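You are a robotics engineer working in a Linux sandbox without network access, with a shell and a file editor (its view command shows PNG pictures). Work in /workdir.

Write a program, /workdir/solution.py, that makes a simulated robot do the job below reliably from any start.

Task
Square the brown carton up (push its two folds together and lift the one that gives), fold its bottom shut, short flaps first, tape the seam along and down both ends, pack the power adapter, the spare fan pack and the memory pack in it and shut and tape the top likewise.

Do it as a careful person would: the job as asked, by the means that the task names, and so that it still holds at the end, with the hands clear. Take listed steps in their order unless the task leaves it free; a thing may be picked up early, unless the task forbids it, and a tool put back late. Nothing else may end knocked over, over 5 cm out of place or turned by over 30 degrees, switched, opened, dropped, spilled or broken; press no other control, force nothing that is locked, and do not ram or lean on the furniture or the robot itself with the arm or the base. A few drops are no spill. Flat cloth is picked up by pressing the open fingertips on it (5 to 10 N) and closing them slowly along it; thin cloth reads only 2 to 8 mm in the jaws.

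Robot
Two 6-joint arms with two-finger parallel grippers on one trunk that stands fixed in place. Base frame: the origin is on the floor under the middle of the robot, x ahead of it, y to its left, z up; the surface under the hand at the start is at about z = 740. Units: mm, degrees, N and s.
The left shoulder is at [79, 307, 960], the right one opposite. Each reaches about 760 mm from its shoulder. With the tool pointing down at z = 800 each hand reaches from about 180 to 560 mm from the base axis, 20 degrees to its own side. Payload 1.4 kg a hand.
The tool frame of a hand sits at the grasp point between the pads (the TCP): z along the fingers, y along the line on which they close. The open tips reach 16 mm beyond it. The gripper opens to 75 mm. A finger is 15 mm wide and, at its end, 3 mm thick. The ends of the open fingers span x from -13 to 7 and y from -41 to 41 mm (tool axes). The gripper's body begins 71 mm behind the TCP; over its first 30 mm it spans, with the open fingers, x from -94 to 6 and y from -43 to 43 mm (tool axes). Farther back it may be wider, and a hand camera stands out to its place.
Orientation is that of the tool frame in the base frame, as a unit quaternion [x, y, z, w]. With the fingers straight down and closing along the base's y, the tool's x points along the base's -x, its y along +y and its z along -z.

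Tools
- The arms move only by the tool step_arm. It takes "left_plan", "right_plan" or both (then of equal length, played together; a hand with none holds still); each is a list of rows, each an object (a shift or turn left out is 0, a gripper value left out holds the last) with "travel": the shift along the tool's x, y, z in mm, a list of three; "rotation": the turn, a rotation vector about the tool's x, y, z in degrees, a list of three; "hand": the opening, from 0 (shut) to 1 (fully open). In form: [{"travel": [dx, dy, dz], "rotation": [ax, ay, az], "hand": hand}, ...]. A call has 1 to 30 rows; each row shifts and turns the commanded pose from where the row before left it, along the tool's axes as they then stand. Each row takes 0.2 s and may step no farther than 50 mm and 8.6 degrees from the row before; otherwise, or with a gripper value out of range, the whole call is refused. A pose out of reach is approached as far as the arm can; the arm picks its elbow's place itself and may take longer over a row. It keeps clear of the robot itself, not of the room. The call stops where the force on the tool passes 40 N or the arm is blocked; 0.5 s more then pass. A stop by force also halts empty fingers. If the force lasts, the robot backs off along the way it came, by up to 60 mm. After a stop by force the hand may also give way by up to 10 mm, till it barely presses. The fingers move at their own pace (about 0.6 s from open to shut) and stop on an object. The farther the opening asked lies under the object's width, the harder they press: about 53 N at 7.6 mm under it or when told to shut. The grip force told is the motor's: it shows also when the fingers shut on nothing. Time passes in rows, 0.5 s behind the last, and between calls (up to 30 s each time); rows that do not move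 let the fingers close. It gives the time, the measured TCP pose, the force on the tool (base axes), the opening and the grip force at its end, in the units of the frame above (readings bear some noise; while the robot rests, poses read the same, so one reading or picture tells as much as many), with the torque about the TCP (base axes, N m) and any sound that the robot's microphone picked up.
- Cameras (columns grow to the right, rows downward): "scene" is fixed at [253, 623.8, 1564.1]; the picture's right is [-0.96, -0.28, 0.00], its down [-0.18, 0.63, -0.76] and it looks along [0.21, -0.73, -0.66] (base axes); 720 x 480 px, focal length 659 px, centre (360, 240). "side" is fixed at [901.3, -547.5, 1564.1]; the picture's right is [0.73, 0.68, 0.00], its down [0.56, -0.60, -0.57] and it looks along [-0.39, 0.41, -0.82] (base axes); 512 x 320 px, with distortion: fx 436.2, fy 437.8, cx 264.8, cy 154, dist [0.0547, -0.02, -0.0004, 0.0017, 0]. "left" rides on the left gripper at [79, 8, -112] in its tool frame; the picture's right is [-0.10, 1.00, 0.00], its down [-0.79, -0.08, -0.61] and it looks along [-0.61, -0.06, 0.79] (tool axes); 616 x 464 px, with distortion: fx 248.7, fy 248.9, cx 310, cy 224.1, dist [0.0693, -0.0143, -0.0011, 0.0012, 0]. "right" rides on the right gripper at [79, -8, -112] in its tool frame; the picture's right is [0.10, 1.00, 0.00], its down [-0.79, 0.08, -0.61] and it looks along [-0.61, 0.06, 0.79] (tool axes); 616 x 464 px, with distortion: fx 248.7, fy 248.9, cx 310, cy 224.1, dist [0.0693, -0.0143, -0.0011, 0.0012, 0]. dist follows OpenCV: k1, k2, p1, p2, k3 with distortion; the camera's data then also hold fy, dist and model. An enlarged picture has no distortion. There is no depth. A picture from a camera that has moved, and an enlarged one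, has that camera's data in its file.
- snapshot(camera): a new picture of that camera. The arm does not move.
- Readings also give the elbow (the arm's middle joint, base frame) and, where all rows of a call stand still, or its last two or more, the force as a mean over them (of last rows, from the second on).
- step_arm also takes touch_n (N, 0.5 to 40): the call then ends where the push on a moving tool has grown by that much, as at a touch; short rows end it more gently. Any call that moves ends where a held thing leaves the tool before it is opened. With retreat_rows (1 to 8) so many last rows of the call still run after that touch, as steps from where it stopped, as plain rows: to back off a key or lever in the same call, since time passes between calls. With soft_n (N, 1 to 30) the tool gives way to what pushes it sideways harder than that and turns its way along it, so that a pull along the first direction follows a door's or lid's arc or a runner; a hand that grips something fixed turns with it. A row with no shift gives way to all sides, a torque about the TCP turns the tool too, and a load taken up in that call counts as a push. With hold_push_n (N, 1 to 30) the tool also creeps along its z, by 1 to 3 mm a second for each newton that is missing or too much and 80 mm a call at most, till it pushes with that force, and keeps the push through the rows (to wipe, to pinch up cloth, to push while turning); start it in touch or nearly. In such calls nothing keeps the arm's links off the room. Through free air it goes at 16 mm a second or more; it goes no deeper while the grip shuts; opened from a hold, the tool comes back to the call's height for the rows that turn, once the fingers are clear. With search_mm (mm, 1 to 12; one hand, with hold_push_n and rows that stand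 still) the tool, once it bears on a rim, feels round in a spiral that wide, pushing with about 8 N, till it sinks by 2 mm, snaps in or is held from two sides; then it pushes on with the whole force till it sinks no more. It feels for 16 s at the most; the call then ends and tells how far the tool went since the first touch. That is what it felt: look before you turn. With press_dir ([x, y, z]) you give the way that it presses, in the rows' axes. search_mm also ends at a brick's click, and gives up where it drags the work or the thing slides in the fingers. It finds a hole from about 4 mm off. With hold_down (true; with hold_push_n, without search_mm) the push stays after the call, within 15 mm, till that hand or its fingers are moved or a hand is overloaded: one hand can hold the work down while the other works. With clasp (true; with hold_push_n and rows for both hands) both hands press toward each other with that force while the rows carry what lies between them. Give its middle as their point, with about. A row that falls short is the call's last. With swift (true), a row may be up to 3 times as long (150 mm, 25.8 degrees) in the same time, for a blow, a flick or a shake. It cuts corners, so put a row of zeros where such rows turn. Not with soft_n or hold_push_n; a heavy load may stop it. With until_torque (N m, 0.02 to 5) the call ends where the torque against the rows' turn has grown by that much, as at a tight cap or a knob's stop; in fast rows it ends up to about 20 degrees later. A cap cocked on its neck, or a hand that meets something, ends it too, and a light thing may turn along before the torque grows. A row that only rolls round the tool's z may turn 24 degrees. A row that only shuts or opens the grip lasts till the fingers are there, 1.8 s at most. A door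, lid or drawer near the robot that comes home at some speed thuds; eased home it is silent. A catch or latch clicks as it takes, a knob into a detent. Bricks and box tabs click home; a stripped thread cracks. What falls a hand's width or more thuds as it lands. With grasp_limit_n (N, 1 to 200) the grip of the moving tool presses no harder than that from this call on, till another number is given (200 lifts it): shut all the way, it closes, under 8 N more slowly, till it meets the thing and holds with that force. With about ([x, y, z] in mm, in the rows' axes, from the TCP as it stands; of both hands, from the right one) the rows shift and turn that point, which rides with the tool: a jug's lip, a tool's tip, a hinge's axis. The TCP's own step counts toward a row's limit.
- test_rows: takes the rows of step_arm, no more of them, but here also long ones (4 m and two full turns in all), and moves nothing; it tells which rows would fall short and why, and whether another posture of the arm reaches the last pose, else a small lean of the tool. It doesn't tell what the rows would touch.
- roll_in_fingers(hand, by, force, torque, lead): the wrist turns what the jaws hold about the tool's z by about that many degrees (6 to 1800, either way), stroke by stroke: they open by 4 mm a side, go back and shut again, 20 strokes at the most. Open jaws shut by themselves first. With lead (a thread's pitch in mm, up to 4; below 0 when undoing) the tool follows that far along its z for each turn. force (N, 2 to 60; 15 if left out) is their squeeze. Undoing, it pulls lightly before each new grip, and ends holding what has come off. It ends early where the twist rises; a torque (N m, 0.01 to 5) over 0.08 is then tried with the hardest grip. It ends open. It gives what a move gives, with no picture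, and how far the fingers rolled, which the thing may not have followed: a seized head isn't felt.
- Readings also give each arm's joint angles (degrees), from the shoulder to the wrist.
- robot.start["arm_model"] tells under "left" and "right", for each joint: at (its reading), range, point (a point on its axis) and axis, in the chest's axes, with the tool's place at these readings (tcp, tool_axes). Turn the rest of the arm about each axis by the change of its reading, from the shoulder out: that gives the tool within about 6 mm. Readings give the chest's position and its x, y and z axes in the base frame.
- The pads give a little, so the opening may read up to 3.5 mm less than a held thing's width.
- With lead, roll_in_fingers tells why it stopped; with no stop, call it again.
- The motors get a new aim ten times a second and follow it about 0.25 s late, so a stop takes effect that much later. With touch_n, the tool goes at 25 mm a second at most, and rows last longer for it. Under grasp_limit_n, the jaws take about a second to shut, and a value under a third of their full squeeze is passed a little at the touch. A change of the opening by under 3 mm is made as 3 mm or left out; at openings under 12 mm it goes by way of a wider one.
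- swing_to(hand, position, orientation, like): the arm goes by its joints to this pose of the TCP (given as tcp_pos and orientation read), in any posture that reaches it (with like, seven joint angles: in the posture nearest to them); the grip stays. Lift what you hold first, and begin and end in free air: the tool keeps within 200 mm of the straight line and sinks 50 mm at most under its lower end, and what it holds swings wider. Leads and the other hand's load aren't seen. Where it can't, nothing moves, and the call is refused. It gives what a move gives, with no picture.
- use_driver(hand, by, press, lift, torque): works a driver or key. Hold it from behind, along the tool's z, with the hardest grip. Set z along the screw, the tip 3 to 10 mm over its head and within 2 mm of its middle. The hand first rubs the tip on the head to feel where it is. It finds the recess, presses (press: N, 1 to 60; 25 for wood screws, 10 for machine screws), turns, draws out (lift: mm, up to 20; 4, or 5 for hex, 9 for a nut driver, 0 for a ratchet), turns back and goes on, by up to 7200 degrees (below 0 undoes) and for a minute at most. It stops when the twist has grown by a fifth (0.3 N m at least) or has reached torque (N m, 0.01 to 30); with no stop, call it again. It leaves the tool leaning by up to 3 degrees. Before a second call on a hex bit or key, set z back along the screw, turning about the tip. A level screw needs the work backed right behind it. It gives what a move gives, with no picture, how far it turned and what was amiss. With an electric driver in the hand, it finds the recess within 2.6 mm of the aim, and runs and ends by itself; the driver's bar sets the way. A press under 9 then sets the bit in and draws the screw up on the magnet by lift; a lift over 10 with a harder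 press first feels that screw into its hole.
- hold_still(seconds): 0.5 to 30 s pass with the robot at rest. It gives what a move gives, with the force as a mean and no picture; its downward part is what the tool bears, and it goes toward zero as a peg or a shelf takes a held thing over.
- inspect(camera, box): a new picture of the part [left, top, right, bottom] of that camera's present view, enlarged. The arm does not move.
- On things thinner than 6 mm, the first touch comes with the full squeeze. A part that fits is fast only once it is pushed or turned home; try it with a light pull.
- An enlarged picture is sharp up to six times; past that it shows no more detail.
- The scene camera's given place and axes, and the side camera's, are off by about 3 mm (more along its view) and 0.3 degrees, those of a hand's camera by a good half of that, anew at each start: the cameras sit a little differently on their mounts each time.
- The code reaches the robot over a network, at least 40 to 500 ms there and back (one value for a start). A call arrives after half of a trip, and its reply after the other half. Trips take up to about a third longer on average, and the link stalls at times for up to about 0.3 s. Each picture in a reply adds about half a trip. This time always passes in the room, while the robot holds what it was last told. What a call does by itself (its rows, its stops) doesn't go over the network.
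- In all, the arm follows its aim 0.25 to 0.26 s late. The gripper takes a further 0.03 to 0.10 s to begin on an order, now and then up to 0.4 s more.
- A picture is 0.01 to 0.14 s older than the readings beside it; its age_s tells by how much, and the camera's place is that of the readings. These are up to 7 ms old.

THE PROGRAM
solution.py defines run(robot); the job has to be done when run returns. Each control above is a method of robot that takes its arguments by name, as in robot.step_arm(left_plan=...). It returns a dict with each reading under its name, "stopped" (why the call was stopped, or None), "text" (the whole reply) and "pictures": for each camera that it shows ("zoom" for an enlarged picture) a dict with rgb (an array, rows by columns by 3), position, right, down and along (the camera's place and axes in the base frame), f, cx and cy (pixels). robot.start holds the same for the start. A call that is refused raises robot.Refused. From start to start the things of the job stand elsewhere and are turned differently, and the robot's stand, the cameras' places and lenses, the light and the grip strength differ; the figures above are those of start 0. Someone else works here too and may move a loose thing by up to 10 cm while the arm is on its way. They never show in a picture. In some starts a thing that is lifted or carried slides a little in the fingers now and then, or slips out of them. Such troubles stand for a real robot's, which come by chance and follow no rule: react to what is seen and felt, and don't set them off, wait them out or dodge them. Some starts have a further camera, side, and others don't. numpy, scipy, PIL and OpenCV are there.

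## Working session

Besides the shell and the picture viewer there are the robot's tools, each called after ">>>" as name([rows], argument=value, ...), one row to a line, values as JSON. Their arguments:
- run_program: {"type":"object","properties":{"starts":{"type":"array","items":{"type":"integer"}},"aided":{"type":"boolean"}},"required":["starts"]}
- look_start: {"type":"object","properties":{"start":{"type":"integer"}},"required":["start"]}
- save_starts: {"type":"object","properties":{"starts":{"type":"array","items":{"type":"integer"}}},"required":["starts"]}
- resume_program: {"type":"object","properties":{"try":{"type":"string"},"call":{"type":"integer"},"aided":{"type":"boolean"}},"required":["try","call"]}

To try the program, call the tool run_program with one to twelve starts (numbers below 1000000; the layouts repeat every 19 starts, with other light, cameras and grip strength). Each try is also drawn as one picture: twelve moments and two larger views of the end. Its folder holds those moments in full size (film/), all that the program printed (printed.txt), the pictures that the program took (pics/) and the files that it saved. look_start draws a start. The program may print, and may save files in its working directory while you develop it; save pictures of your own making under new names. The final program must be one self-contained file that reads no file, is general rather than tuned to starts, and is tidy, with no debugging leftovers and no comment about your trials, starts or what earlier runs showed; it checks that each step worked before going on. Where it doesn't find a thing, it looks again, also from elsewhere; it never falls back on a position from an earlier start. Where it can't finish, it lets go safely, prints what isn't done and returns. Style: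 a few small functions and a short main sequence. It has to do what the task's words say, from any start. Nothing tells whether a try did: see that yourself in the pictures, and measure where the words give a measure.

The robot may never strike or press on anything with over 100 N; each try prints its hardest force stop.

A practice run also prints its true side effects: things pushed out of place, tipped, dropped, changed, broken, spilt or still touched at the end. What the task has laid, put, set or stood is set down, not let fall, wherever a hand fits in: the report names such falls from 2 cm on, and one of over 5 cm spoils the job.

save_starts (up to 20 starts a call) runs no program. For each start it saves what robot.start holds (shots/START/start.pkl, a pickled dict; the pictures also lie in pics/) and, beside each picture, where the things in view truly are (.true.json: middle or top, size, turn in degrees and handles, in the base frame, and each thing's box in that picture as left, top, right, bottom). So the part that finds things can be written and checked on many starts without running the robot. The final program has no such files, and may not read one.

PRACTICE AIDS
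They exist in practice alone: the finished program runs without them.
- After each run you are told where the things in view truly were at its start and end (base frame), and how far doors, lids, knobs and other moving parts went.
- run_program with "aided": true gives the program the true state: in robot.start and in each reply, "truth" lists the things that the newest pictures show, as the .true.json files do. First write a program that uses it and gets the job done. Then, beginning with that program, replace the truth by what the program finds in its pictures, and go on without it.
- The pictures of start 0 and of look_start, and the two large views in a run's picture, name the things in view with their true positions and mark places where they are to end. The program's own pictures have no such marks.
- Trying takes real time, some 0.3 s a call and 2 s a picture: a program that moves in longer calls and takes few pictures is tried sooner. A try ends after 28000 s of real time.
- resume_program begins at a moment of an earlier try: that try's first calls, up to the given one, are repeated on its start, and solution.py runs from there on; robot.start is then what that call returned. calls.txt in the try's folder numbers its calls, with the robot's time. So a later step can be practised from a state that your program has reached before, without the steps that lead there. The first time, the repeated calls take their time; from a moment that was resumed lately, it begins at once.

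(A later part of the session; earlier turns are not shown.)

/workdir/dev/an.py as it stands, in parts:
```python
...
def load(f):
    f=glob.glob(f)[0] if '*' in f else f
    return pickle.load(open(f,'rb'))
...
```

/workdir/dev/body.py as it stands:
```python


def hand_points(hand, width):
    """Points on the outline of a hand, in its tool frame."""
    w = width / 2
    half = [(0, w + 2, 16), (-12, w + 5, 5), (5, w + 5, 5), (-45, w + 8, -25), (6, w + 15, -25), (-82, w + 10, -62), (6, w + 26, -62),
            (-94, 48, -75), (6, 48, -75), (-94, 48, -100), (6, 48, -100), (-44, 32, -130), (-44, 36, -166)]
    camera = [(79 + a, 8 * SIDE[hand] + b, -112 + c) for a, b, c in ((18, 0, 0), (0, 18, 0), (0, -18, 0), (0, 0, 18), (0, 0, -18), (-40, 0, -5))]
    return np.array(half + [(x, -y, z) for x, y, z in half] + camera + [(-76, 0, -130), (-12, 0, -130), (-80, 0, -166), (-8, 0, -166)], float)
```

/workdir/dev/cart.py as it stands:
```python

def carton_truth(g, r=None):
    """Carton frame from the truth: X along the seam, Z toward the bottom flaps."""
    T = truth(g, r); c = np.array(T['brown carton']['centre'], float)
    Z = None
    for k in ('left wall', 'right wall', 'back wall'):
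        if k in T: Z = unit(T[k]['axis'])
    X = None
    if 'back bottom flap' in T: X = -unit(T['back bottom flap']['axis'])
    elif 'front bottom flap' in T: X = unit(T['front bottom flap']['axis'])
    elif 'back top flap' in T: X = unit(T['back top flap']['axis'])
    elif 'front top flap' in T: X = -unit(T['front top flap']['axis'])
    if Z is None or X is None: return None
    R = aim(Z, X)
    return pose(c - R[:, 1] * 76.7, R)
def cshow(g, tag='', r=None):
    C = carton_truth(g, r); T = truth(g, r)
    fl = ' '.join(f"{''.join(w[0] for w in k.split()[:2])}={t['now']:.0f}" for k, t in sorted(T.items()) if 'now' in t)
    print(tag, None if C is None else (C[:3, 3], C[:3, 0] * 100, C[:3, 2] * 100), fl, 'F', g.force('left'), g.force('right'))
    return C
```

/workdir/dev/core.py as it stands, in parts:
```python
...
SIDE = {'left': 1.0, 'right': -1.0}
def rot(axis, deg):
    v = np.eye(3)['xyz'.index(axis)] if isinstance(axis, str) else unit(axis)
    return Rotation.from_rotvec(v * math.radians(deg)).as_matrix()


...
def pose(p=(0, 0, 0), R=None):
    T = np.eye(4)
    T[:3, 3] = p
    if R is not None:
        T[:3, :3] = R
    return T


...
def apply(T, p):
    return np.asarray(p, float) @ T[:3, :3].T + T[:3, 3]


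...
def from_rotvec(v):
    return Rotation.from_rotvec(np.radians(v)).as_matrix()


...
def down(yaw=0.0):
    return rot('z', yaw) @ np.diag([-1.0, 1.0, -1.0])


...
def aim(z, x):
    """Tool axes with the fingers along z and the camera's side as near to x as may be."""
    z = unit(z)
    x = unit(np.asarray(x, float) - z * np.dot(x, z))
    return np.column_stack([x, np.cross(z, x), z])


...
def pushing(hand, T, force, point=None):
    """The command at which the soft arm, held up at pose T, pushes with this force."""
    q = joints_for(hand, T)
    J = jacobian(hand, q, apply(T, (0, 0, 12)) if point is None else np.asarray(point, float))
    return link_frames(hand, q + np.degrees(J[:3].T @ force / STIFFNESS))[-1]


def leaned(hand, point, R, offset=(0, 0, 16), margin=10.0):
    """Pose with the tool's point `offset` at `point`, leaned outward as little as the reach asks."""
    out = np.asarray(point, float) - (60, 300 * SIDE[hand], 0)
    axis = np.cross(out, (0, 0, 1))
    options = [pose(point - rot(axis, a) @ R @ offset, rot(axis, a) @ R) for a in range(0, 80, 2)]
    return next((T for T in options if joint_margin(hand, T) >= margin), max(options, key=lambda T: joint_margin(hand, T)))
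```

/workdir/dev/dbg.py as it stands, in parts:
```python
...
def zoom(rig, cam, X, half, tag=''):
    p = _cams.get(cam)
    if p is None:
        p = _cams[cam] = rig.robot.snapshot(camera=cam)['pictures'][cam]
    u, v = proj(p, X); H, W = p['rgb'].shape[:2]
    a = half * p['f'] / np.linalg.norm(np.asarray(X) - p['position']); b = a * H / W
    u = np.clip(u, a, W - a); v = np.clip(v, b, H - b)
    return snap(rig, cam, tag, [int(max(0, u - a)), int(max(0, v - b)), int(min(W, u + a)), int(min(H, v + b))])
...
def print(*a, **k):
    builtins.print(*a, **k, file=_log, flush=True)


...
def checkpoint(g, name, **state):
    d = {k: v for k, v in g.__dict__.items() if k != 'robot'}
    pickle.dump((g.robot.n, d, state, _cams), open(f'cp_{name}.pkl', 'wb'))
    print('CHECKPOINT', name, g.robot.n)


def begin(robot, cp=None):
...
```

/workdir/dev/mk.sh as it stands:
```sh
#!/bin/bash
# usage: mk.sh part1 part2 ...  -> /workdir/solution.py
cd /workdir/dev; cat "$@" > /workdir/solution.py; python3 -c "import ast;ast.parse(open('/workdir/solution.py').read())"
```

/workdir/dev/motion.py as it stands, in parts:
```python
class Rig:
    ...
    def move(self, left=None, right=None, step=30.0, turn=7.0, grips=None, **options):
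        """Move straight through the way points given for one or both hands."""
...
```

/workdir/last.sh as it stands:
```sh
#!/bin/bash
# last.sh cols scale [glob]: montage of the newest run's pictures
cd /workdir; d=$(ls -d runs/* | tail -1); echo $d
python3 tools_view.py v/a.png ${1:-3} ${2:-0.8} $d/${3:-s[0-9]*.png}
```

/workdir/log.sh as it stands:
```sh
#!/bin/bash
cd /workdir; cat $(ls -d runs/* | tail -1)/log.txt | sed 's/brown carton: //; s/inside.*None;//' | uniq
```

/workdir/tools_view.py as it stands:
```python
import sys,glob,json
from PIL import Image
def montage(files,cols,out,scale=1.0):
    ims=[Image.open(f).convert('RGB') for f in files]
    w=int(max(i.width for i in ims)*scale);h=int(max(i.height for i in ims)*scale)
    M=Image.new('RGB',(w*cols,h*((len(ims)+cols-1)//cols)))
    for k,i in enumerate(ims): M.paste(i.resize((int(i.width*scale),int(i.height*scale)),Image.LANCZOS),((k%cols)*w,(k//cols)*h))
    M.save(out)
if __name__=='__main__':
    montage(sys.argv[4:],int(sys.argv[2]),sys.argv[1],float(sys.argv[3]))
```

View /workdir/v/a.png

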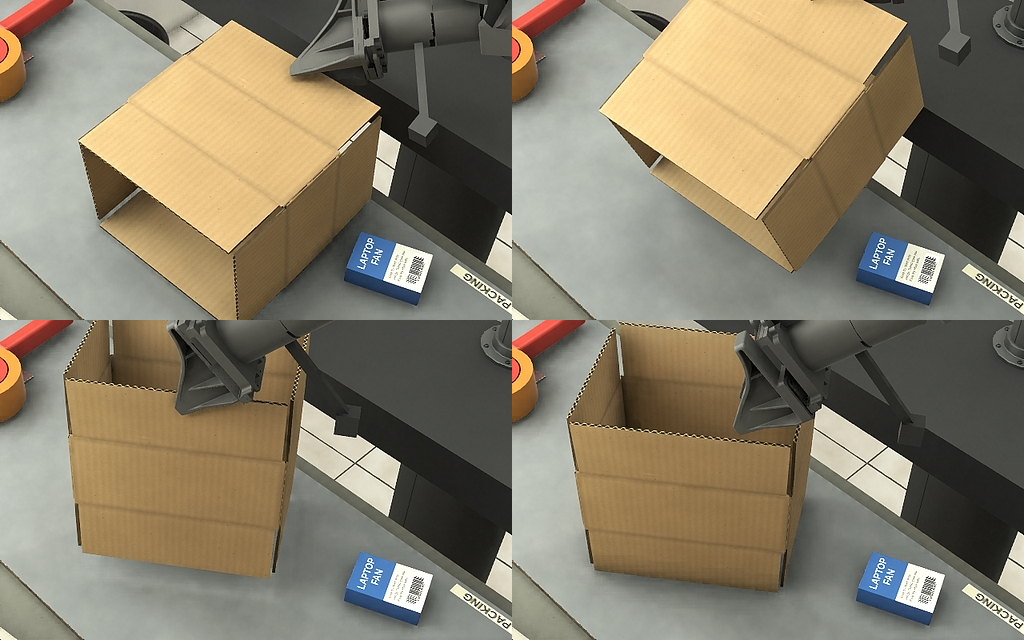

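```bash
cd /workdir/dev; cat > e12.py <<'E'
def short(C, hand, a, r=58, off=6, end=None):
    s = end or SIDE[hand]; t = math.radians(a)
    lean = math.radians((55 - a * 0.12 if s > 0 else 35) if hand == 'left' else 0)
    R = C[:3, :3] @ aim((-math.sin(lean), 0, -math.cos(lean)), (1, 0, 0) if hand == 'left' else (0.5, 1, 0))
    T = leaned(hand, apply(C, (s * (111.75 - r * math.sin(t) + off * math.cos(t)), 0, 41.5 + r * math.cos(t) + off * math.sin(t))), R, margin=16)
    F = min(max(a, 0) / 25, 1) * 2.5
    return pushing(hand, T, C[:3, :3] @ np.array([-s * math.cos(t), 0, -math.sin(t)]) * F)
def run(robot):
    g, s = begin(robot, ('024', 'P1'))
    C = cshow(g); C = pose((394, -140, 869), rot('z', 125))
    g.move(left=pose((0, 0, 30)) @ g.cmd['left'])
    g.move(pose((0, 0, 60)) @ short(C, 'left', -35), leaned('right', apply(C, (-160, 0, 140)), short(C, 'right', -35)[:3, :3]), grips={'left': 0, 'right': 0})
    g.move(short(C, 'left', -35), short(C, 'right', -35)); cshow(g)
    for a in range(0, 91, 15):
        g.move(short(C, 'left', a), short(C, 'right', a), step=8); cshow(g, a)
    zoom(g, 'side', C[:3, 3] + (0, 0, 50), 300)
    g.move(right=[short(C, 'right', 45, 90), leaned('right', apply(C, (-170, 100, 150)), down())], step=12); cshow(g, 'off')
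    for a in (105, 120):
        g.move(left=short(C, 'left', a), step=8); cshow(g, a)
    g.move(left=[short(C, 'left', 60, 70), short(C, 'left', 40, 80, end=-1), short(C, 'left', 60, end=-1)], step=15); cshow(g)
    for a in (75, 90, 105, 120):
        g.move(left=short(C, 'left', a, end=-1), step=8); cshow(g, a)
    zoom(g, 'side', C[:3, 3] + (0, 0, 50), 300)
    g.move(left=[short(C, 'left', 60, end=-1), pose((0, 0, 70)) @ short(C, 'left', 40)], step=15); cshow(g)
    checkpoint(g, 'short')
    zoom(g, 'side', C[:3, 3] + (0, 0, 50), 300)
E
./mk.sh core.py motion.py dbg.py body.py cart.py e12.py
cat > dry.py <<'E'
"""Runs solution.py against a kinematic stand-in, to catch reach errors and typos before a real try."""
import sys, os, runpy, pickle, glob, numpy as np, tempfile
from scipy.spatial.transform import Rotation as Ro
class Dry:
    class Refused(Exception): pass
    def __init__(s, last):
        s.start = s.last = dict(last); s.pics = pickle.load(open('/workdir/shots/15/start.pkl', 'rb'))['pictures']; s.start['pictures'] = s.pics
    def step_arm(s, **k):
        s.last = dict(s.last, stopped=None, text='')
        for h in ('left', 'right'):
            p = np.array(s.last[h + '_tcp_pos'], float); R = Ro.from_quat(s.last[h + '_orientation'])
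            for r in k.get(h + '_plan', []):
                p = p + R.apply(r['travel']); R = R * Ro.from_rotvec(np.radians(r['rotation']))
            s.last[h + '_tcp_pos'] = list(p); s.last[h + '_orientation'] = list(R.as_quat())
        return s.last
    def hold_still(s, **k): return s.last
    def snapshot(s, camera): return dict(s.last, pictures={camera: s.pics[camera]})
    def inspect(s, camera, box): return dict(s.last, pictures={'zoom': s.pics[camera]})
if len(sys.argv) > 2: last = pickle.load(open(glob.glob(f'/workdir/runs/{sys.argv[1]}*/cp_{sys.argv[2]}.pkl')[0], 'rb'))[1]['last']
else: last = pickle.load(open(f'/workdir/shots/{sys.argv[1]}/start.pkl', 'rb'))
os.makedirs('/tmp/dry', exist_ok=True); os.chdir('/tmp/dry')
try: runpy.run_path('/workdir/solution.py')['run'](Dry(last)); print('dry ok')
except Exception:
    import traceback; print(''.join(traceback.format_exc().splitlines(True)[-9:])); os.system('tail -2 log.txt | cut -c1-250')
E
python3 dry.py 024 P1
```

```text
dry ok
```

>>> resume_program(try="024_start15", call=51, aided=true)

```text
start 15: the program ran to its end; ended at 147 s after 22 calls; force stops 0; side effects: none; picture: runs/026_start15/film.png
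truly, at the start (base frame, mm): brown carton middle [375.0, -129.0, 750.0], turned -90.0 degrees; power adapter middle [526.0, 106.0, 763.0], turned -71.0 degrees; brown carton inside top [335.0, -129.0, 826.0], turned -90.0 degrees; spare fan pack middle [302.0, 67.0, 761.0], turned -155.0 degrees; memory pack middle [420.0, 240.0, 757.0], turned -104.0 degrees; brown carton back wall middle [375.0, -279.0, 759.0], turned to 178.0 degrees (shut 90.0, open 0.0); grey work board middle [405.0, -204.0, 744.0], turned -90.0 degrees; brown carton back bottom flap middle [292.0, -279.0, 759.0], turned to 0.0 degrees (shut 90.0, open 0.0); brown carton right wall middle [375.0, -314.0, 752.0], turned to 2.0 degrees (shut 90.0, open 0.0); brown carton back top flap middle [459.0, -278.0, 759.0], turned to 0.0 degrees (shut 90.0, open 0.0); brown carton right bottom flap middle [296.0, -314.0, 752.0], turned to -0.0 degrees (shut 90.0, open 0.0); brown carton left wall middle [375.0, -94.0, 756.0], turned to 2.0 degrees (shut 90.0, open 0.0); brown carton front bottom flap middle [291.0, -129.0, 750.0], turned to 0.0 degrees (shut 90.0, open 0.0); brown carton right top flap middle [455.0, -313.0, 752.0], turned to -0.0 degrees (shut 90.0, open 0.0); brown carton front top flap middle [459.0, -128.0, 750.0], turned to 0.0 degrees (shut 90.0, open 0.0); brown carton left bottom flap middle [295.0, -94.0, 756.0], turned to 0.0 degrees (shut 90.0, open 0.0)
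truly, at the end (base frame, mm): brown carton middle [341.0, -197.0, 869.0], turned -52.0 degrees; power adapter middle [526.0, 106.0, 763.0], turned -71.0 degrees; brown carton inside top [402.0, -150.0, 909.0], turned -52.0 degrees; spare fan pack middle [300.0, 85.0, 761.0], turned -158.0 degrees; memory pack middle [420.0, 241.0, 757.0], turned -104.0 degrees; brown carton left bottom flap middle [353.0, -90.0, 933.0], turned to 55.7 degrees (shut 90.0, open 0.0); brown carton front bottom flap middle [340.0, -197.0, 953.0], turned to -1.4 degrees (shut 90.0, open 0.0); brown carton right bottom flap middle [459.0, -222.0, 942.0], turned to 36.4 degrees (shut 90.0, open 0.0); brown carton back bottom flap middle [470.0, -105.0, 953.0], turned to -6.2 degrees (shut 90.0, open 0.0); brown carton left wall middle [335.0, -64.0, 869.0], turned to 87.3 degrees (shut 90.0, open 0.0); brown carton right wall middle [473.0, -241.0, 869.0], turned to 87.3 degrees (shut 90.0, open 0.0); brown carton back wall middle [467.0, -108.0, 869.0], turned to 92.7 degrees (shut 90.0, open 0.0); brown carton left top flap middle [336.0, -64.0, 790.0], turned to 1.1 degrees (shut 90.0, open 0.0); brown carton right top flap middle [472.0, -241.0, 790.0], turned to -0.0 degrees (shut 90.0, open 0.0); brown carton front top flap middle [342.0, -196.0, 786.0], turned to 1.1 degrees (shut 90.0, open 0.0); brown carton back top flap middle [466.0, -108.0, 786.0], turned to 0.5 degrees (shut 90.0, open 0.0)
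truly, parts that move: brown carton back wall turns from 90 (shut) to 0 (open) degrees: 178 at the start, 92.6 to 178 on the way, 92.7 at the end; brown carton back bottom flap turns from 90 (shut) to 0 (open) degrees: 0 at the start, -6.9 to 0 on the way, -6.2 at the end; brown carton right wall turns from 90 (shut) to 0 (open) degrees: 2 at the start, 2 to 87.4 on the way, 87.3 at the end; brown carton back top flap turns from 90 (shut) to 0 (open) degrees: 0 at the start, 0 to 0.7 on the way, 0.5 at the end; brown carton right bottom flap turns from 90 (shut) to 0 (open) degrees: -0 at the start, -0 to 73.1 on the way, 36.4 at the end; brown carton left wall turns from 90 (shut) to 0 (open) degrees: 2 at the start, 2 to 87.4 on the way, 87.3 at the end; brown carton front bottom flap turns from 90 (shut) to 0 (open) degrees: 0 at the start, -6.3 to 0.4 on the way, -1.4 at the end; brown carton right top flap turns from 90 (shut) to 0 (open) degrees: -0 at the start, -0 to -0 on the way, -0 at the end
```

```bash
cd /workdir; ./log.sh | sed 's/array//g; s/| r .*//'; ./last.sh 3 1.0
```

```text
 (([ 391.4, -135. ,  869. ]), ([-60.,  80.,  -0.]), ([  0.,   0., 100.])) bb=-4 bt=0 bw=95 fb=0 ft=1 lb=1 lt=1 lw=85 rb=-0 rw=85 F [ 1.  -1.9  0.6] [-1.5  0.1 -0.6]
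 (([ 391.4, -135. ,  869. ]), ([-60.,  80.,  -0.]), ([  0.,   0., 100.])) bb=-4 bt=0 bw=95 fb=0 ft=1 lb=1 lt=1 lw=85 rb=-0 rt=-0 rw=85 F [0.2 0.1 1.1] [-3.2  0.  -0.3]
0 (([ 390.4, -134. ,  871.2]), ([-60. ,  80. ,  -1.4]), ([ -1.,   1., 100.])) bb=-4 bt=0 bw=95 fb=0 ft=1 lb=1 lt=1 lw=85 rb=1 rt=-0 rw=85 F [-1.7  0.8 -0.9] [2.8 0.1 0.6]
15 (([ 389.4, -134. ,  871.2]), ([-60. ,  80. ,  -1.4]), ([ -1.,   1., 100.])) bb=-4 bt=0 bw=96 fb=0 ft=1 lb=10 lt=1 lw=84 rb=11 rt=-0 rw=84 F [-2.8  4.1 -0.6] [-1.1 -2.7 -1.4]
30 (([ 390.7, -133.1,  869. ]), ([-61.1,  79.2,  -0. ]), ([  0.,   0., 100.])) bb=-4 bt=0 bw=98 fb=0 ft=1 lb=17 lt=1 lw=82 rb=18 rt=-0 rw=82 F [-3.1  6.2  0.5] [ 5.4 -3.1  2.5]
45 (([ 390.7, -133.1,  869. ]), ([-61.1,  79.2,  -0. ]), ([  0.,   0., 100.])) bb=-4 bt=0 bw=98 fb=-2 ft=1 lb=30 lt=1 lw=82 rb=28 rt=-0 rw=82 F [-3.3  6.1  1.5] [ 2.3 -4.6  2.6]
60 (([ 390.7, -133.1,  869. ]), ([-61.1,  79.2,  -0. ]), ([  0.,   0., 100.])) bb=-4 bt=0 bw=98 fb=-4 ft=1 lb=43 lt=1 lw=82 rb=44 rt=-0 rw=82 F [-4.1  5.8  4. ] [ 2.6 -4.   2.6]
75 (([ 391.7, -133.1,  869. ]), ([-61.1,  79.2,  -0. ]), ([  0.,   0., 100.])) bb=-7 bt=0 bw=98 fb=-6 ft=1 lb=53 lt=1 lw=82 rb=55 rt=-0 rw=82 F [-6.2  7.5  7.3] [ 2.7 -3.8  5.6]
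90 (([ 395.7, -140.1,  869. ]), ([-61.1,  79.2,  -0. ]), ([  0.,   0., 100.])) bb=-7 bt=1 bw=94 fb=-4 ft=1 lb=68 lt=1 lw=86 rb=73 rt=-0 rw=86 F [-4.8  6.7  8.6] [ 0.9 -2.4  4.3]
off (([ 399.7, -147.1,  869. ]), ([-61.1,  79.2,  -0. ]), ([  0.,   0., 100.])) bb=-6 bt=0 bw=93 fb=-1 ft=1 lb=76 lt=1 lw=87 rb=37 rw=87 F [-2.1  3.1  5.2] [0.4 0.4 0.1]
105 (([ 399.7, -147.1,  869. ]), ([-61.1,  79.2,  -0. ]), ([  0.,   0., 100.])) bb=-6 bt=0 bw=93 fb=-1 ft=1 lb=94 lt=1 lw=87 rb=37 rw=87 F [-0.7  1.8  4. ] [-0.6 -0.2  0.1]
120 (([ 399.7, -147.1,  869. ]), ([-61.1,  79.2,  -0. ]), ([  0.,   0., 100.])) bb=-6 bt=0 bw=93 fb=-1 ft=1 lb=109 lt=1 lw=87 rb=37 rw=87 F [ 0.6 -1.3  4.7] [-0.2 -0.1  0.1]
 (([ 401.7, -150.1,  869. ]), ([-61.1,  79.2,  -0. ]), ([  0.,   0., 100.])) bb=-6 bt=0 bw=93 fb=-1 ft=1 lb=56 lw=87 rb=36 rt=-0 rw=87 F [-1.7  3.1 -0.3] [-0.3  0.1 -0.8]
75 (([ 401.7, -150.1,  869. ]), ([-61.1,  79.2,  -0. ]), ([  0.,   0., 100.])) bb=-6 bt=0 bw=93 fb=-1 ft=1 lb=56 lw=87 rb=36 rt=-0 rw=87 F [-2.4  3.9 -1.1] [-0.5 -0.2 -0.7]
90 (([ 401.7, -150.1,  869. ]), ([-61.1,  79.2,  -0. ]), ([  0.,   0., 100.])) bb=-6 bt=0 bw=93 fb=-1 ft=1 lb=56 lw=87 rb=36 rt=-0 rw=87 F [ 1.5 -2.  -0.1] [0.2 0.6 0.1]
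105 (([ 401.7, -150.1,  869. ]), ([-61.1,  79.2,  -0. ]), ([  0.,   0., 100.])) bb=-6 bt=0 bw=93 fb=-1 ft=1 lb=56 lw=87 rb=36 rt=-0 rw=87 F [-1.3  1.5  0.2] [-0.3  0.3 -0.9]
120 (([ 401.7, -150.1,  869. ]), ([-61.1,  79.2,  -0. ]), ([  0.,   0., 100.])) bb=-6 bt=0 bw=93 fb=-1 ft=1 lb=56 lw=87 rb=36 rt=-0 rw=87 F [ 2.6 -3.1  1.2] [ 0.   0.5 -0.5]
 (([ 401.7, -150.1,  869. ]), ([-61.1,  79.2,  -0. ]), ([  0.,   0., 100.])) bb=-6 bt=0 bw=93 fb=-1 ft=1 lb=56 lt=1 lw=87 rb=36 rt=-0 rw=87 F [ 1.2 -1.1  0.4] [ 0.2 -0.1 -1.1]
CHECKPOINT short 72
runs/026_start15
```

View /workdir/v/a.png

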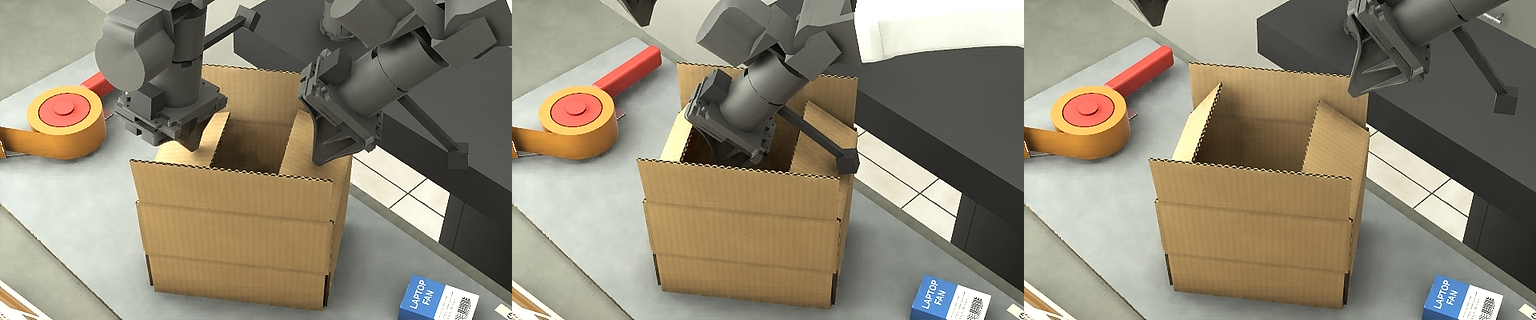

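```bash
cd /workdir; ls; ls dev; ls runs | tail -30; cat dev/core.py dev/motion.py
```

```text
dev
last.sh
log.sh
pics
runs
shots
solution.py
start0
tools_view.py
v
an.py
body.py
cam.py
cart.py
core.py
dbg.py
dry.py
e1.py
e10.py
e11.py
e12.py
e2.py
e3.py
e4.py
e5.py
e6.py
e7.py
e8.py
e9.py
gunx.py
layouts.py
mk.sh
motion.py
t.py
t_ik.py
002_start6
004_start23
005_start1
006_start4
007_start4
008_start4
009_start4
010_start4
011_start4
012_start4
013_start15
014_start23
015_start23
016_start23
017_start23
018_start23
019_start15
020_start15
021_start23
022_start15
023_start15
024_start15
025_start15
026_start15
import math
import numpy as np
import cv2
from scipy.spatial.transform import Rotation

LIMITS = np.array([[-148, 173], [-88, 118], [2, 175], [-88, 88], [2, 178], [-118, 118]], float)
SIDE = {'left': 1.0, 'right': -1.0}


def rot(axis, deg):
    v = np.eye(3)['xyz'.index(axis)] if isinstance(axis, str) else unit(axis)
    return Rotation.from_rotvec(v * math.radians(deg)).as_matrix()


def unit(v):
    v = np.asarray(v, float)
    return v / np.linalg.norm(v)


def pose(p=(0, 0, 0), R=None):
    T = np.eye(4)
    T[:3, 3] = p
    if R is not None:
        T[:3, :3] = R
    return T


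def inv(T):
    return pose(-T[:3, :3].T @ T[:3, 3], T[:3, :3].T)


def apply(T, p):
    return np.asarray(p, float) @ T[:3, :3].T + T[:3, 3]


def rotvec(R):
    return np.degrees(Rotation.from_matrix(R).as_rotvec())


def from_rotvec(v):
    return Rotation.from_rotvec(np.radians(v)).as_matrix()


def between(A, B, t):
    return pose(A[:3, 3] + t * (B[:3, 3] - A[:3, 3]), A[:3, :3] @ from_rotvec(t * rotvec(A[:3, :3].T @ B[:3, :3])))


def down(yaw=0.0):
    return rot('z', yaw) @ np.diag([-1.0, 1.0, -1.0])


def link_frames(hand, q):
    """Frames of the arm's links, from the shoulder to the tool, at joint angles q."""
    s = -SIDE[hand]
    T = pose((60, 300 * SIDE[hand], 960), rot('z', s * q[0]))
    frames = []
    for shift, turn in (((20, 0, 0), rot('y', q[1])), ((0, 0, 264), rot('y', q[2])), ((-60, 0, 245), rot('y', q[3])),
                        ((0, 0, 74), rot('x', s * (q[4] - 90))), ((0, 0, 35.3), rot('z', s * q[5])), ((44, 0, 131), None)):
        T = T @ pose(shift, turn)
        frames.append(T)
    return frames


def joints_for(hand, T):
    """Elbow-up joint angles for a tool pose, or None beyond the arm's length."""
    s = -SIDE[hand]
    w = apply(T, (-44, 0, -166.3)) - (60, 300 * SIDE[hand], 960)
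    yaw = math.degrees(math.atan2(w[1], w[0]))
    R = rot('z', -yaw) @ T[:3, :3]
    swing = -math.degrees(math.asin(np.clip(R[1, 2], -1, 1)))
    pitch = math.degrees(math.atan2(R[0, 2], R[2, 2]))
    pitch += 360 * (pitch < -45)
    rest = (rot('y', pitch) @ rot('x', swing)).T @ R
    roll = math.degrees(math.atan2(rest[1, 0], rest[0, 0]))
    r = math.hypot(w[0], w[1]) - 20 - 74 * math.sin(math.radians(pitch))
    z = w[2] - 74 * math.cos(math.radians(pitch))
    upper, fore = 264.0, math.hypot(60, 245)
    c = (r * r + z * z - upper ** 2 - fore ** 2) / (2 * upper * fore)
    if abs(c) > 1:
        return None
    bend = math.acos(c)
    shoulder = math.degrees(math.atan2(r, z) - math.atan2(fore * math.sin(bend), upper + fore * c))
    elbow = math.degrees(bend + math.atan2(60, 245))
    return np.array([s * yaw, shoulder, elbow, pitch - shoulder - elbow, s * swing + 90, s * roll])


def joint_margin(hand, T):
    q = joints_for(hand, T)
    if q is None:
        return -99.0
    return float(min(np.min(q - LIMITS[:, 0]), np.min(LIMITS[:, 1] - q), q[2] - 24))


def aim(z, x):
    """Tool axes with the fingers along z and the camera's side as near to x as may be."""
    z = unit(z)
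    x = unit(np.asarray(x, float) - z * np.dot(x, z))
    return np.column_stack([x, np.cross(z, x), z])


def tip_at(p, R):
    """Tool pose that puts the finger tips at p."""
    return pose(np.asarray(p, float) - R @ (0, 0, 16), R)


STIFFNESS = np.array([80, 80, 80, 10, 10, 10.0]) * 1000


def jacobian(hand, q, point):
    """Shift (mm) and turn (rad) of a point on the tool for a radian of each joint."""
    s = -SIDE[hand]
    f = link_frames(hand, q)
    axes = [np.array([0, 0, s]), f[0][:3, 1], f[1][:3, 1], f[2][:3, 1], s * f[3][:3, 0], s * f[4][:3, 2]]
    origins = [np.array([60, 300 * SIDE[hand], 960])] + [T[:3, 3] for T in f[:5]]
    return np.array([np.r_[np.cross(a, point - o), a] for a, o in zip(axes, origins)]).T


def pushing(hand, T, force, point=None):
    """The command at which the soft arm, held up at pose T, pushes with this force."""
    q = joints_for(hand, T)
    J = jacobian(hand, q, apply(T, (0, 0, 12)) if point is None else np.asarray(point, float))
    return link_frames(hand, q + np.degrees(J[:3].T @ force / STIFFNESS))[-1]


def leaned(hand, point, R, offset=(0, 0, 16), margin=10.0):
    """Pose with the tool's point `offset` at `point`, leaned outward as little as the reach asks."""
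    out = np.asarray(point, float) - (60, 300 * SIDE[hand], 0)
    axis = np.cross(out, (0, 0, 1))
    options = [pose(point - rot(axis, a) @ R @ offset, rot(axis, a) @ R) for a in range(0, 80, 2)]
    return next((T for T in options if joint_margin(hand, T) >= margin), max(options, key=lambda T: joint_margin(hand, T)))


class Rig:
    """The two arms: keeps each hand's commanded pose and turns poses into rows."""

    def __init__(self, robot):
        self.robot = robot
        self.last = robot.start
        self.cmd = {h: self.read(h) for h in SIDE}

    def read(self, hand):
        return pose(self.last[hand + '_tcp_pos'], Rotation.from_quat(self.last[hand + '_orientation']).as_matrix())

    def force(self, hand):
        return np.array(self.last[hand + '_wrist_force'])

    def width(self, hand):
        return self.last[hand + '_gripper_width']

    def play(self, paths, grips=None, **options):
        """Run equally long lists of poses, one pose a row."""
        count = len(next(iter(paths.values())))
        for hand, path in paths.items():
            worst = min(path, key=lambda T: joint_margin(hand, T))
            if joint_margin(hand, worst) < 0:
                print('REACH', hand, worst[:3, 3], joints_for(hand, worst))
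                raise RuntimeError('reach')
        for first in range(0, count, 30):
            plans = {}
            for hand, path in paths.items():
                rows = []
                for T in path[first:first + 30]:
                    step = inv(self.cmd[hand]) @ T
                    rows.append({'travel': step[:3, 3].tolist(), 'rotation': rotvec(step[:3, :3]).tolist()})
                    self.cmd[hand] = T
                if grips and grips.get(hand) is not None:
                    rows[0]['hand'] = grips[hand] / 75.0
                plans[hand + '_plan'] = rows
            self.last = self.robot.step_arm(**plans, **options)
            if 'out of reach' in self.last['text'] or 'short by' in self.last['text']:
                print([line for line in self.last['text'].split('\n') if 'short by' in line or 'out of reach' in line])
            if self.last['stopped']:
                print('stopped', self.last['stopped'])
                for hand in paths:
                    self.cmd[hand] = self.read(hand)
                return False
        return True

    def move(self, left=None, right=None, step=30.0, turn=7.0, grips=None, **options):
        """Move straight through the way points given for one or both hands."""
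        goals = {h: g if isinstance(g, list) else [g] for h, g in (('left', left), ('right', right)) if g is not None}
        paths = {h: [] for h in goals}
        for k in range(len(next(iter(goals.values())))):
            starts = {h: paths[h][-1] if paths[h] else self.cmd[h] for h in goals}
            gaps = [inv(starts[h]) @ goals[h][k] for h in goals]
            n = max(1, *(math.ceil(max(np.linalg.norm(g[:3, 3]) / step, np.linalg.norm(rotvec(g[:3, :3])) / turn)) for g in gaps))
            for h in goals:
                paths[h] += [between(starts[h], goals[h][k], (i + 1) / n) for i in range(n)]
        return self.play(paths, grips, **options)

    def grip(self, hand, width, **options):
        return self.play({hand: [self.cmd[hand]] * 3}, {hand: width}, **options)

    def settle(self, hand, T, tolerance=1.0, tries=4):
        """Bring the measured pose to T, making up for the joints' friction."""
        for _ in range(tries):
            miss = T[:3, 3] - self.read(hand)[:3, 3]
            if np.linalg.norm(miss) < tolerance:
                break
            self.move(**{hand: pose(self.cmd[hand][:3, 3] + 0.8 * miss, T[:3, :3])})
```

```bash
cd /workdir/dev; cat dbg.py body.py cart.py gunx.py e12.py; cat dry.py; cat mk.sh; cat ../log.sh ../last.sh
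```

```text
from PIL import Image
import pickle
np.set_printoptions(precision=1, suppress=True, linewidth=200)
_n = [0]


def show(rig, tag=''):
    out = f'{tag} t={rig.last["time"]}'
    for h in SIDE:
        T = rig.read(h); C = rig.cmd[h]
        out += f' | {h[0]} {T[:3,3]} err {T[:3,3]-C[:3,3]} {rotvec(T[:3,:3]@C[:3,:3].T)} F {rig.force(h)} w {rig.width(h)}'
    extra = [l for l in rig.last['text'].split('\n') if not l.startswith(('time', 'left_', 'right_', 'chest', 'left joints', 'right joints', 'taken'))]
    print(out, extra if extra else '')


def truth(rig, r=None):
    return {t['name'].replace('brown carton ', ''): t for t in (r or rig.last).get('truth', [])}


def tshow(rig, r=None):
    T = truth(rig, r)
    s = ''
    for k in ('brown carton', 'inside', 'red tape gun'):
        if k in T: s += f" {k}: {T[k].get('centre', T[k].get('top'))} y{T[k].get('yaw')} t{T[k].get('tilt')};"
    s += ' ' + ' '.join(f"{''.join(w[0:2] for w in k.split()[:2])}={t['now']:.0f}" for k, t in sorted(T.items()) if 'now' in t)
    print('   ', s)


def snap(rig, cam, tag='', box=None):
    r = rig.robot.inspect(camera=cam, box=box) if box else rig.robot.snapshot(camera=cam)
    p = r['pictures']['zoom' if box else cam]
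    _n[0] += 1
    name = f's{_n[0]:02d}_{tag}_{cam}'
    Image.fromarray(p['rgb']).save(name + '.png')
    pickle.dump({'pic': p, 'truth': r.get('truth'), 'last': {k: v for k, v in rig.last.items() if k != 'pictures'}}, open(name + '.pkl', 'wb'))
    return r


def proj(p, X):
    d = np.asarray(X, float) - p['position']
    return np.array([d @ p['right'] / (d @ p['along']) * p['f'] + p['cx'], d @ p['down'] / (d @ p['along']) * p['f'] + p['cy']])


def zoom(rig, cam, X, half, tag=''):
    p = _cams.get(cam)
    if p is None:
        p = _cams[cam] = rig.robot.snapshot(camera=cam)['pictures'][cam]
    u, v = proj(p, X); H, W = p['rgb'].shape[:2]
    a = half * p['f'] / np.linalg.norm(np.asarray(X) - p['position']); b = a * H / W
    u = np.clip(u, a, W - a); v = np.clip(v, b, H - b)
    return snap(rig, cam, tag, [int(max(0, u - a)), int(max(0, v - b)), int(min(W, u + a)), int(min(H, v + b))])
_cams = {}
import builtins
_log = open('log.txt', 'w')
def print(*a, **k):
    builtins.print(*a, **k, file=_log, flush=True)


def walls(g):
    T = truth(g)
    return [T[k]['now'] for k in ('left wall', 'right wall') if k in T] + [180 - T[k]['now'] for k in ('back wall',) if k in T]


def brief(g, tag=''):
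    T = truth(g); c = T.get('brown carton', {})
    print(tag, ' | '.join(f'{g.read(h)[:3,3]} F{g.force(h)}' for h in SIDE), 'walls', np.array(walls(g)), c.get('centre'), c.get('yaw'), c.get('tilt'))


class Counted:
    def __init__(self, robot, n=0):
        self._r, self.n, self.start, self.Refused = robot, n, robot.start, robot.Refused

    def __getattr__(self, k):
        f = getattr(self._r, k)
        def call(**a):
            self.n += 1
            return f(**a)
        return call


def checkpoint(g, name, **state):
    d = {k: v for k, v in g.__dict__.items() if k != 'robot'}
    pickle.dump((g.robot.n, d, state, _cams), open(f'cp_{name}.pkl', 'wb'))
    print('CHECKPOINT', name, g.robot.n)


def begin(robot, cp=None):
    if cp is None:
        g = Rig(Counted(robot)); _cams.update(robot.start['pictures'])
        return g, {}
    import glob
    n, d, state, cams = pickle.load(open(glob.glob(f'/workdir/runs/{cp[0]}*/cp_{cp[1]}.pkl')[0], 'rb'))
    g = Rig.__new__(Rig); g.__dict__.update(d); g.robot = Counted(robot, n); _cams.update(cams)
    return g, state


def hand_points(hand, width):
    """Points on the outline of a hand, in its tool frame."""
    w = width / 2
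    half = [(0, w + 2, 16), (-12, w + 5, 5), (5, w + 5, 5), (-45, w + 8, -25), (6, w + 15, -25), (-82, w + 10, -62), (6, w + 26, -62),
            (-94, 48, -75), (6, 48, -75), (-94, 48, -100), (6, 48, -100), (-44, 32, -130), (-44, 36, -166)]
    camera = [(79 + a, 8 * SIDE[hand] + b, -112 + c) for a, b, c in ((18, 0, 0), (0, 18, 0), (0, -18, 0), (0, 0, 18), (0, 0, -18), (-40, 0, -5))]
    return np.array(half + [(x, -y, z) for x, y, z in half] + camera + [(-76, 0, -130), (-12, 0, -130), (-80, 0, -166), (-8, 0, -166)], float)

def carton_truth(g, r=None):
    """Carton frame from the truth: X along the seam, Z toward the bottom flaps."""
    T = truth(g, r); c = np.array(T['brown carton']['centre'], float)
    Z = None
    for k in ('left wall', 'right wall', 'back wall'):
        if k in T: Z = unit(T[k]['axis'])
    X = None
    if 'back bottom flap' in T: X = -unit(T['back bottom flap']['axis'])
    elif 'front bottom flap' in T: X = unit(T['front bottom flap']['axis'])
    elif 'back top flap' in T: X = unit(T['back top flap']['axis'])
    elif 'front top flap' in T: X = -unit(T['front top flap']['axis'])
    if Z is None or X is None: return None
    R = aim(Z, X)
    return pose(c - R[:, 1] * 76.7, R)
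def cshow(g, tag='', r=None):
    C = carton_truth(g, r); T = truth(g, r)
    fl = ' '.join(f"{''.join(w[0] for w in k.split()[:2])}={t['now']:.0f}" for k, t in sorted(T.items()) if 'now' in t)
    print(tag, None if C is None else (C[:3, 3], C[:3, 0] * 100, C[:3, 2] * 100), fl, 'F', g.force('left'), g.force('right'))
    return C

ROLLER = np.array([141.5, -50.5, 0])
def gun_cmd(G, HOLD, F=(0, 0, 0)):
    T = G @ HOLD
    q = joints_for('right', T)
    assert joint_margin('right', T) > 0, q
    tau = jacobian('right', q, apply(G, (20, -5, -3)))[:3].T @ (0, 0, 5.2) + jacobian('right', q, apply(G, ROLLER))[:3].T @ F
    return link_frames('right', q + np.degrees(tau / STIFFNESS))[-1]
def gun_at(p, nose, yaw=0):
    R = rot('z', yaw) @ rot('y', nose) @ rot('x', 90)
    return pose(np.array(p) - R @ ROLLER, R)
def gshow(g, HOLD, tag=''):
    G = g.read('right') @ inv(HOLD); T = truth(g); t = T.get('red tape gun', {}); c = T.get('brown carton', {})
    print(tag, 'roller', apply(G, ROLLER), 'nose', round(math.degrees(math.atan2(-G[2, 0], G[2, 1]))), 'F', g.force('right'), 'L', g.read('left')[:3, 3], g.force('left'), 'gun', t.get('centre'), G[:3, 3], 'c', c.get('centre'), c.get('yaw'),
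          [l for l in g.last['text'].split('\n') if not l.startswith(('time', 'left_', 'right_', 'chest', 'left j', 'right j', 'taken'))])
def short(C, hand, a, r=58, off=6, end=None):
    s = end or SIDE[hand]; t = math.radians(a)
    lean = math.radians((55 - a * 0.12 if s > 0 else 35) if hand == 'left' else 0)
    R = C[:3, :3] @ aim((-math.sin(lean), 0, -math.cos(lean)), (1, 0, 0) if hand == 'left' else (0.5, 1, 0))
    T = leaned(hand, apply(C, (s * (111.75 - r * math.sin(t) + off * math.cos(t)), 0, 41.5 + r * math.cos(t) + off * math.sin(t))), R, margin=16)
    F = min(max(a, 0) / 25, 1) * 2.5
    return pushing(hand, T, C[:3, :3] @ np.array([-s * math.cos(t), 0, -math.sin(t)]) * F)
def run(robot):
    g, s = begin(robot, ('024', 'P1'))
    C = cshow(g); C = pose((394, -140, 869), rot('z', 125))
    g.move(left=pose((0, 0, 30)) @ g.cmd['left'])
    g.move(pose((0, 0, 60)) @ short(C, 'left', -35), leaned('right', apply(C, (-160, 0, 140)), short(C, 'right', -35)[:3, :3]), grips={'left': 0, 'right': 0})
    g.move(short(C, 'left', -35), short(C, 'right', -35)); cshow(g)
    for a in range(0, 91, 15):
        g.move(short(C, 'left', a), short(C, 'right', a), step=8); cshow(g, a)
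    zoom(g, 'side', C[:3, 3] + (0, 0, 50), 300)
    g.move(right=[short(C, 'right', 45, 90), leaned('right', apply(C, (-170, 100, 150)), down())], step=12); cshow(g, 'off')
    for a in (105, 120):
        g.move(left=short(C, 'left', a), step=8); cshow(g, a)
    g.move(left=[short(C, 'left', 60, 70), short(C, 'left', 40, 80, end=-1), short(C, 'left', 60, end=-1)], step=15); cshow(g)
    for a in (75, 90, 105, 120):
        g.move(left=short(C, 'left', a, end=-1), step=8); cshow(g, a)
    zoom(g, 'side', C[:3, 3] + (0, 0, 50), 300)
    g.move(left=[short(C, 'left', 60, end=-1), pose((0, 0, 70)) @ short(C, 'left', 40)], step=15); cshow(g)
    checkpoint(g, 'short')
    zoom(g, 'side', C[:3, 3] + (0, 0, 50), 300)
"""Runs solution.py against a kinematic stand-in, to catch reach errors and typos before a real try."""
import sys, os, runpy, pickle, glob, numpy as np, tempfile
from scipy.spatial.transform import Rotation as Ro
class Dry:
    class Refused(Exception): pass
    def __init__(s, last):
        s.start = s.last = dict(last); s.pics = pickle.load(open('/workdir/shots/15/start.pkl', 'rb'))['pictures']; s.start['pictures'] = s.pics
    def step_arm(s, **k):
        s.last = dict(s.last, stopped=None, text='')
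        for h in ('left', 'right'):
            p = np.array(s.last[h + '_tcp_pos'], float); R = Ro.from_quat(s.last[h + '_orientation'])
            for r in k.get(h + '_plan', []):
                p = p + R.apply(r['travel']); R = R * Ro.from_rotvec(np.radians(r['rotation']))
            s.last[h + '_tcp_pos'] = list(p); s.last[h + '_orientation'] = list(R.as_quat())
        return s.last
    def hold_still(s, **k): return s.last
    def snapshot(s, camera): return dict(s.last, pictures={camera: s.pics[camera]})
    def inspect(s, camera, box): return dict(s.last, pictures={'zoom': s.pics[camera]})
if len(sys.argv) > 2: last = pickle.load(open(glob.glob(f'/workdir/runs/{sys.argv[1]}*/cp_{sys.argv[2]}.pkl')[0], 'rb'))[1]['last']
else: last = pickle.load(open(f'/workdir/shots/{sys.argv[1]}/start.pkl', 'rb'))
os.makedirs('/tmp/dry', exist_ok=True); os.chdir('/tmp/dry')
try: runpy.run_path('/workdir/solution.py')['run'](Dry(last)); print('dry ok')
except Exception:
    import traceback; print(''.join(traceback.format_exc().splitlines(True)[-9:])); os.system('tail -2 log.txt | cut -c1-250')
#!/bin/bash
# usage: mk.sh part1 part2 ...  -> /workdir/solution.py
cd /workdir/dev; cat "$@" > /workdir/solution.py; python3 -c "import ast;ast.parse(open('/workdir/solution.py').read())"
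#!/bin/bash
cd /workdir; cat $(ls -d runs/* | tail -1)/log.txt | sed 's/brown carton: //; s/inside.*None;//' | uniq
#!/bin/bash
# last.sh cols scale [glob]: montage of the newest run's pictures
cd /workdir; d=$(ls -d runs/* | tail -1); echo $d
python3 tools_view.py v/a.png ${1:-3} ${2:-0.8} $d/${3:-s[0-9]*.png}
```

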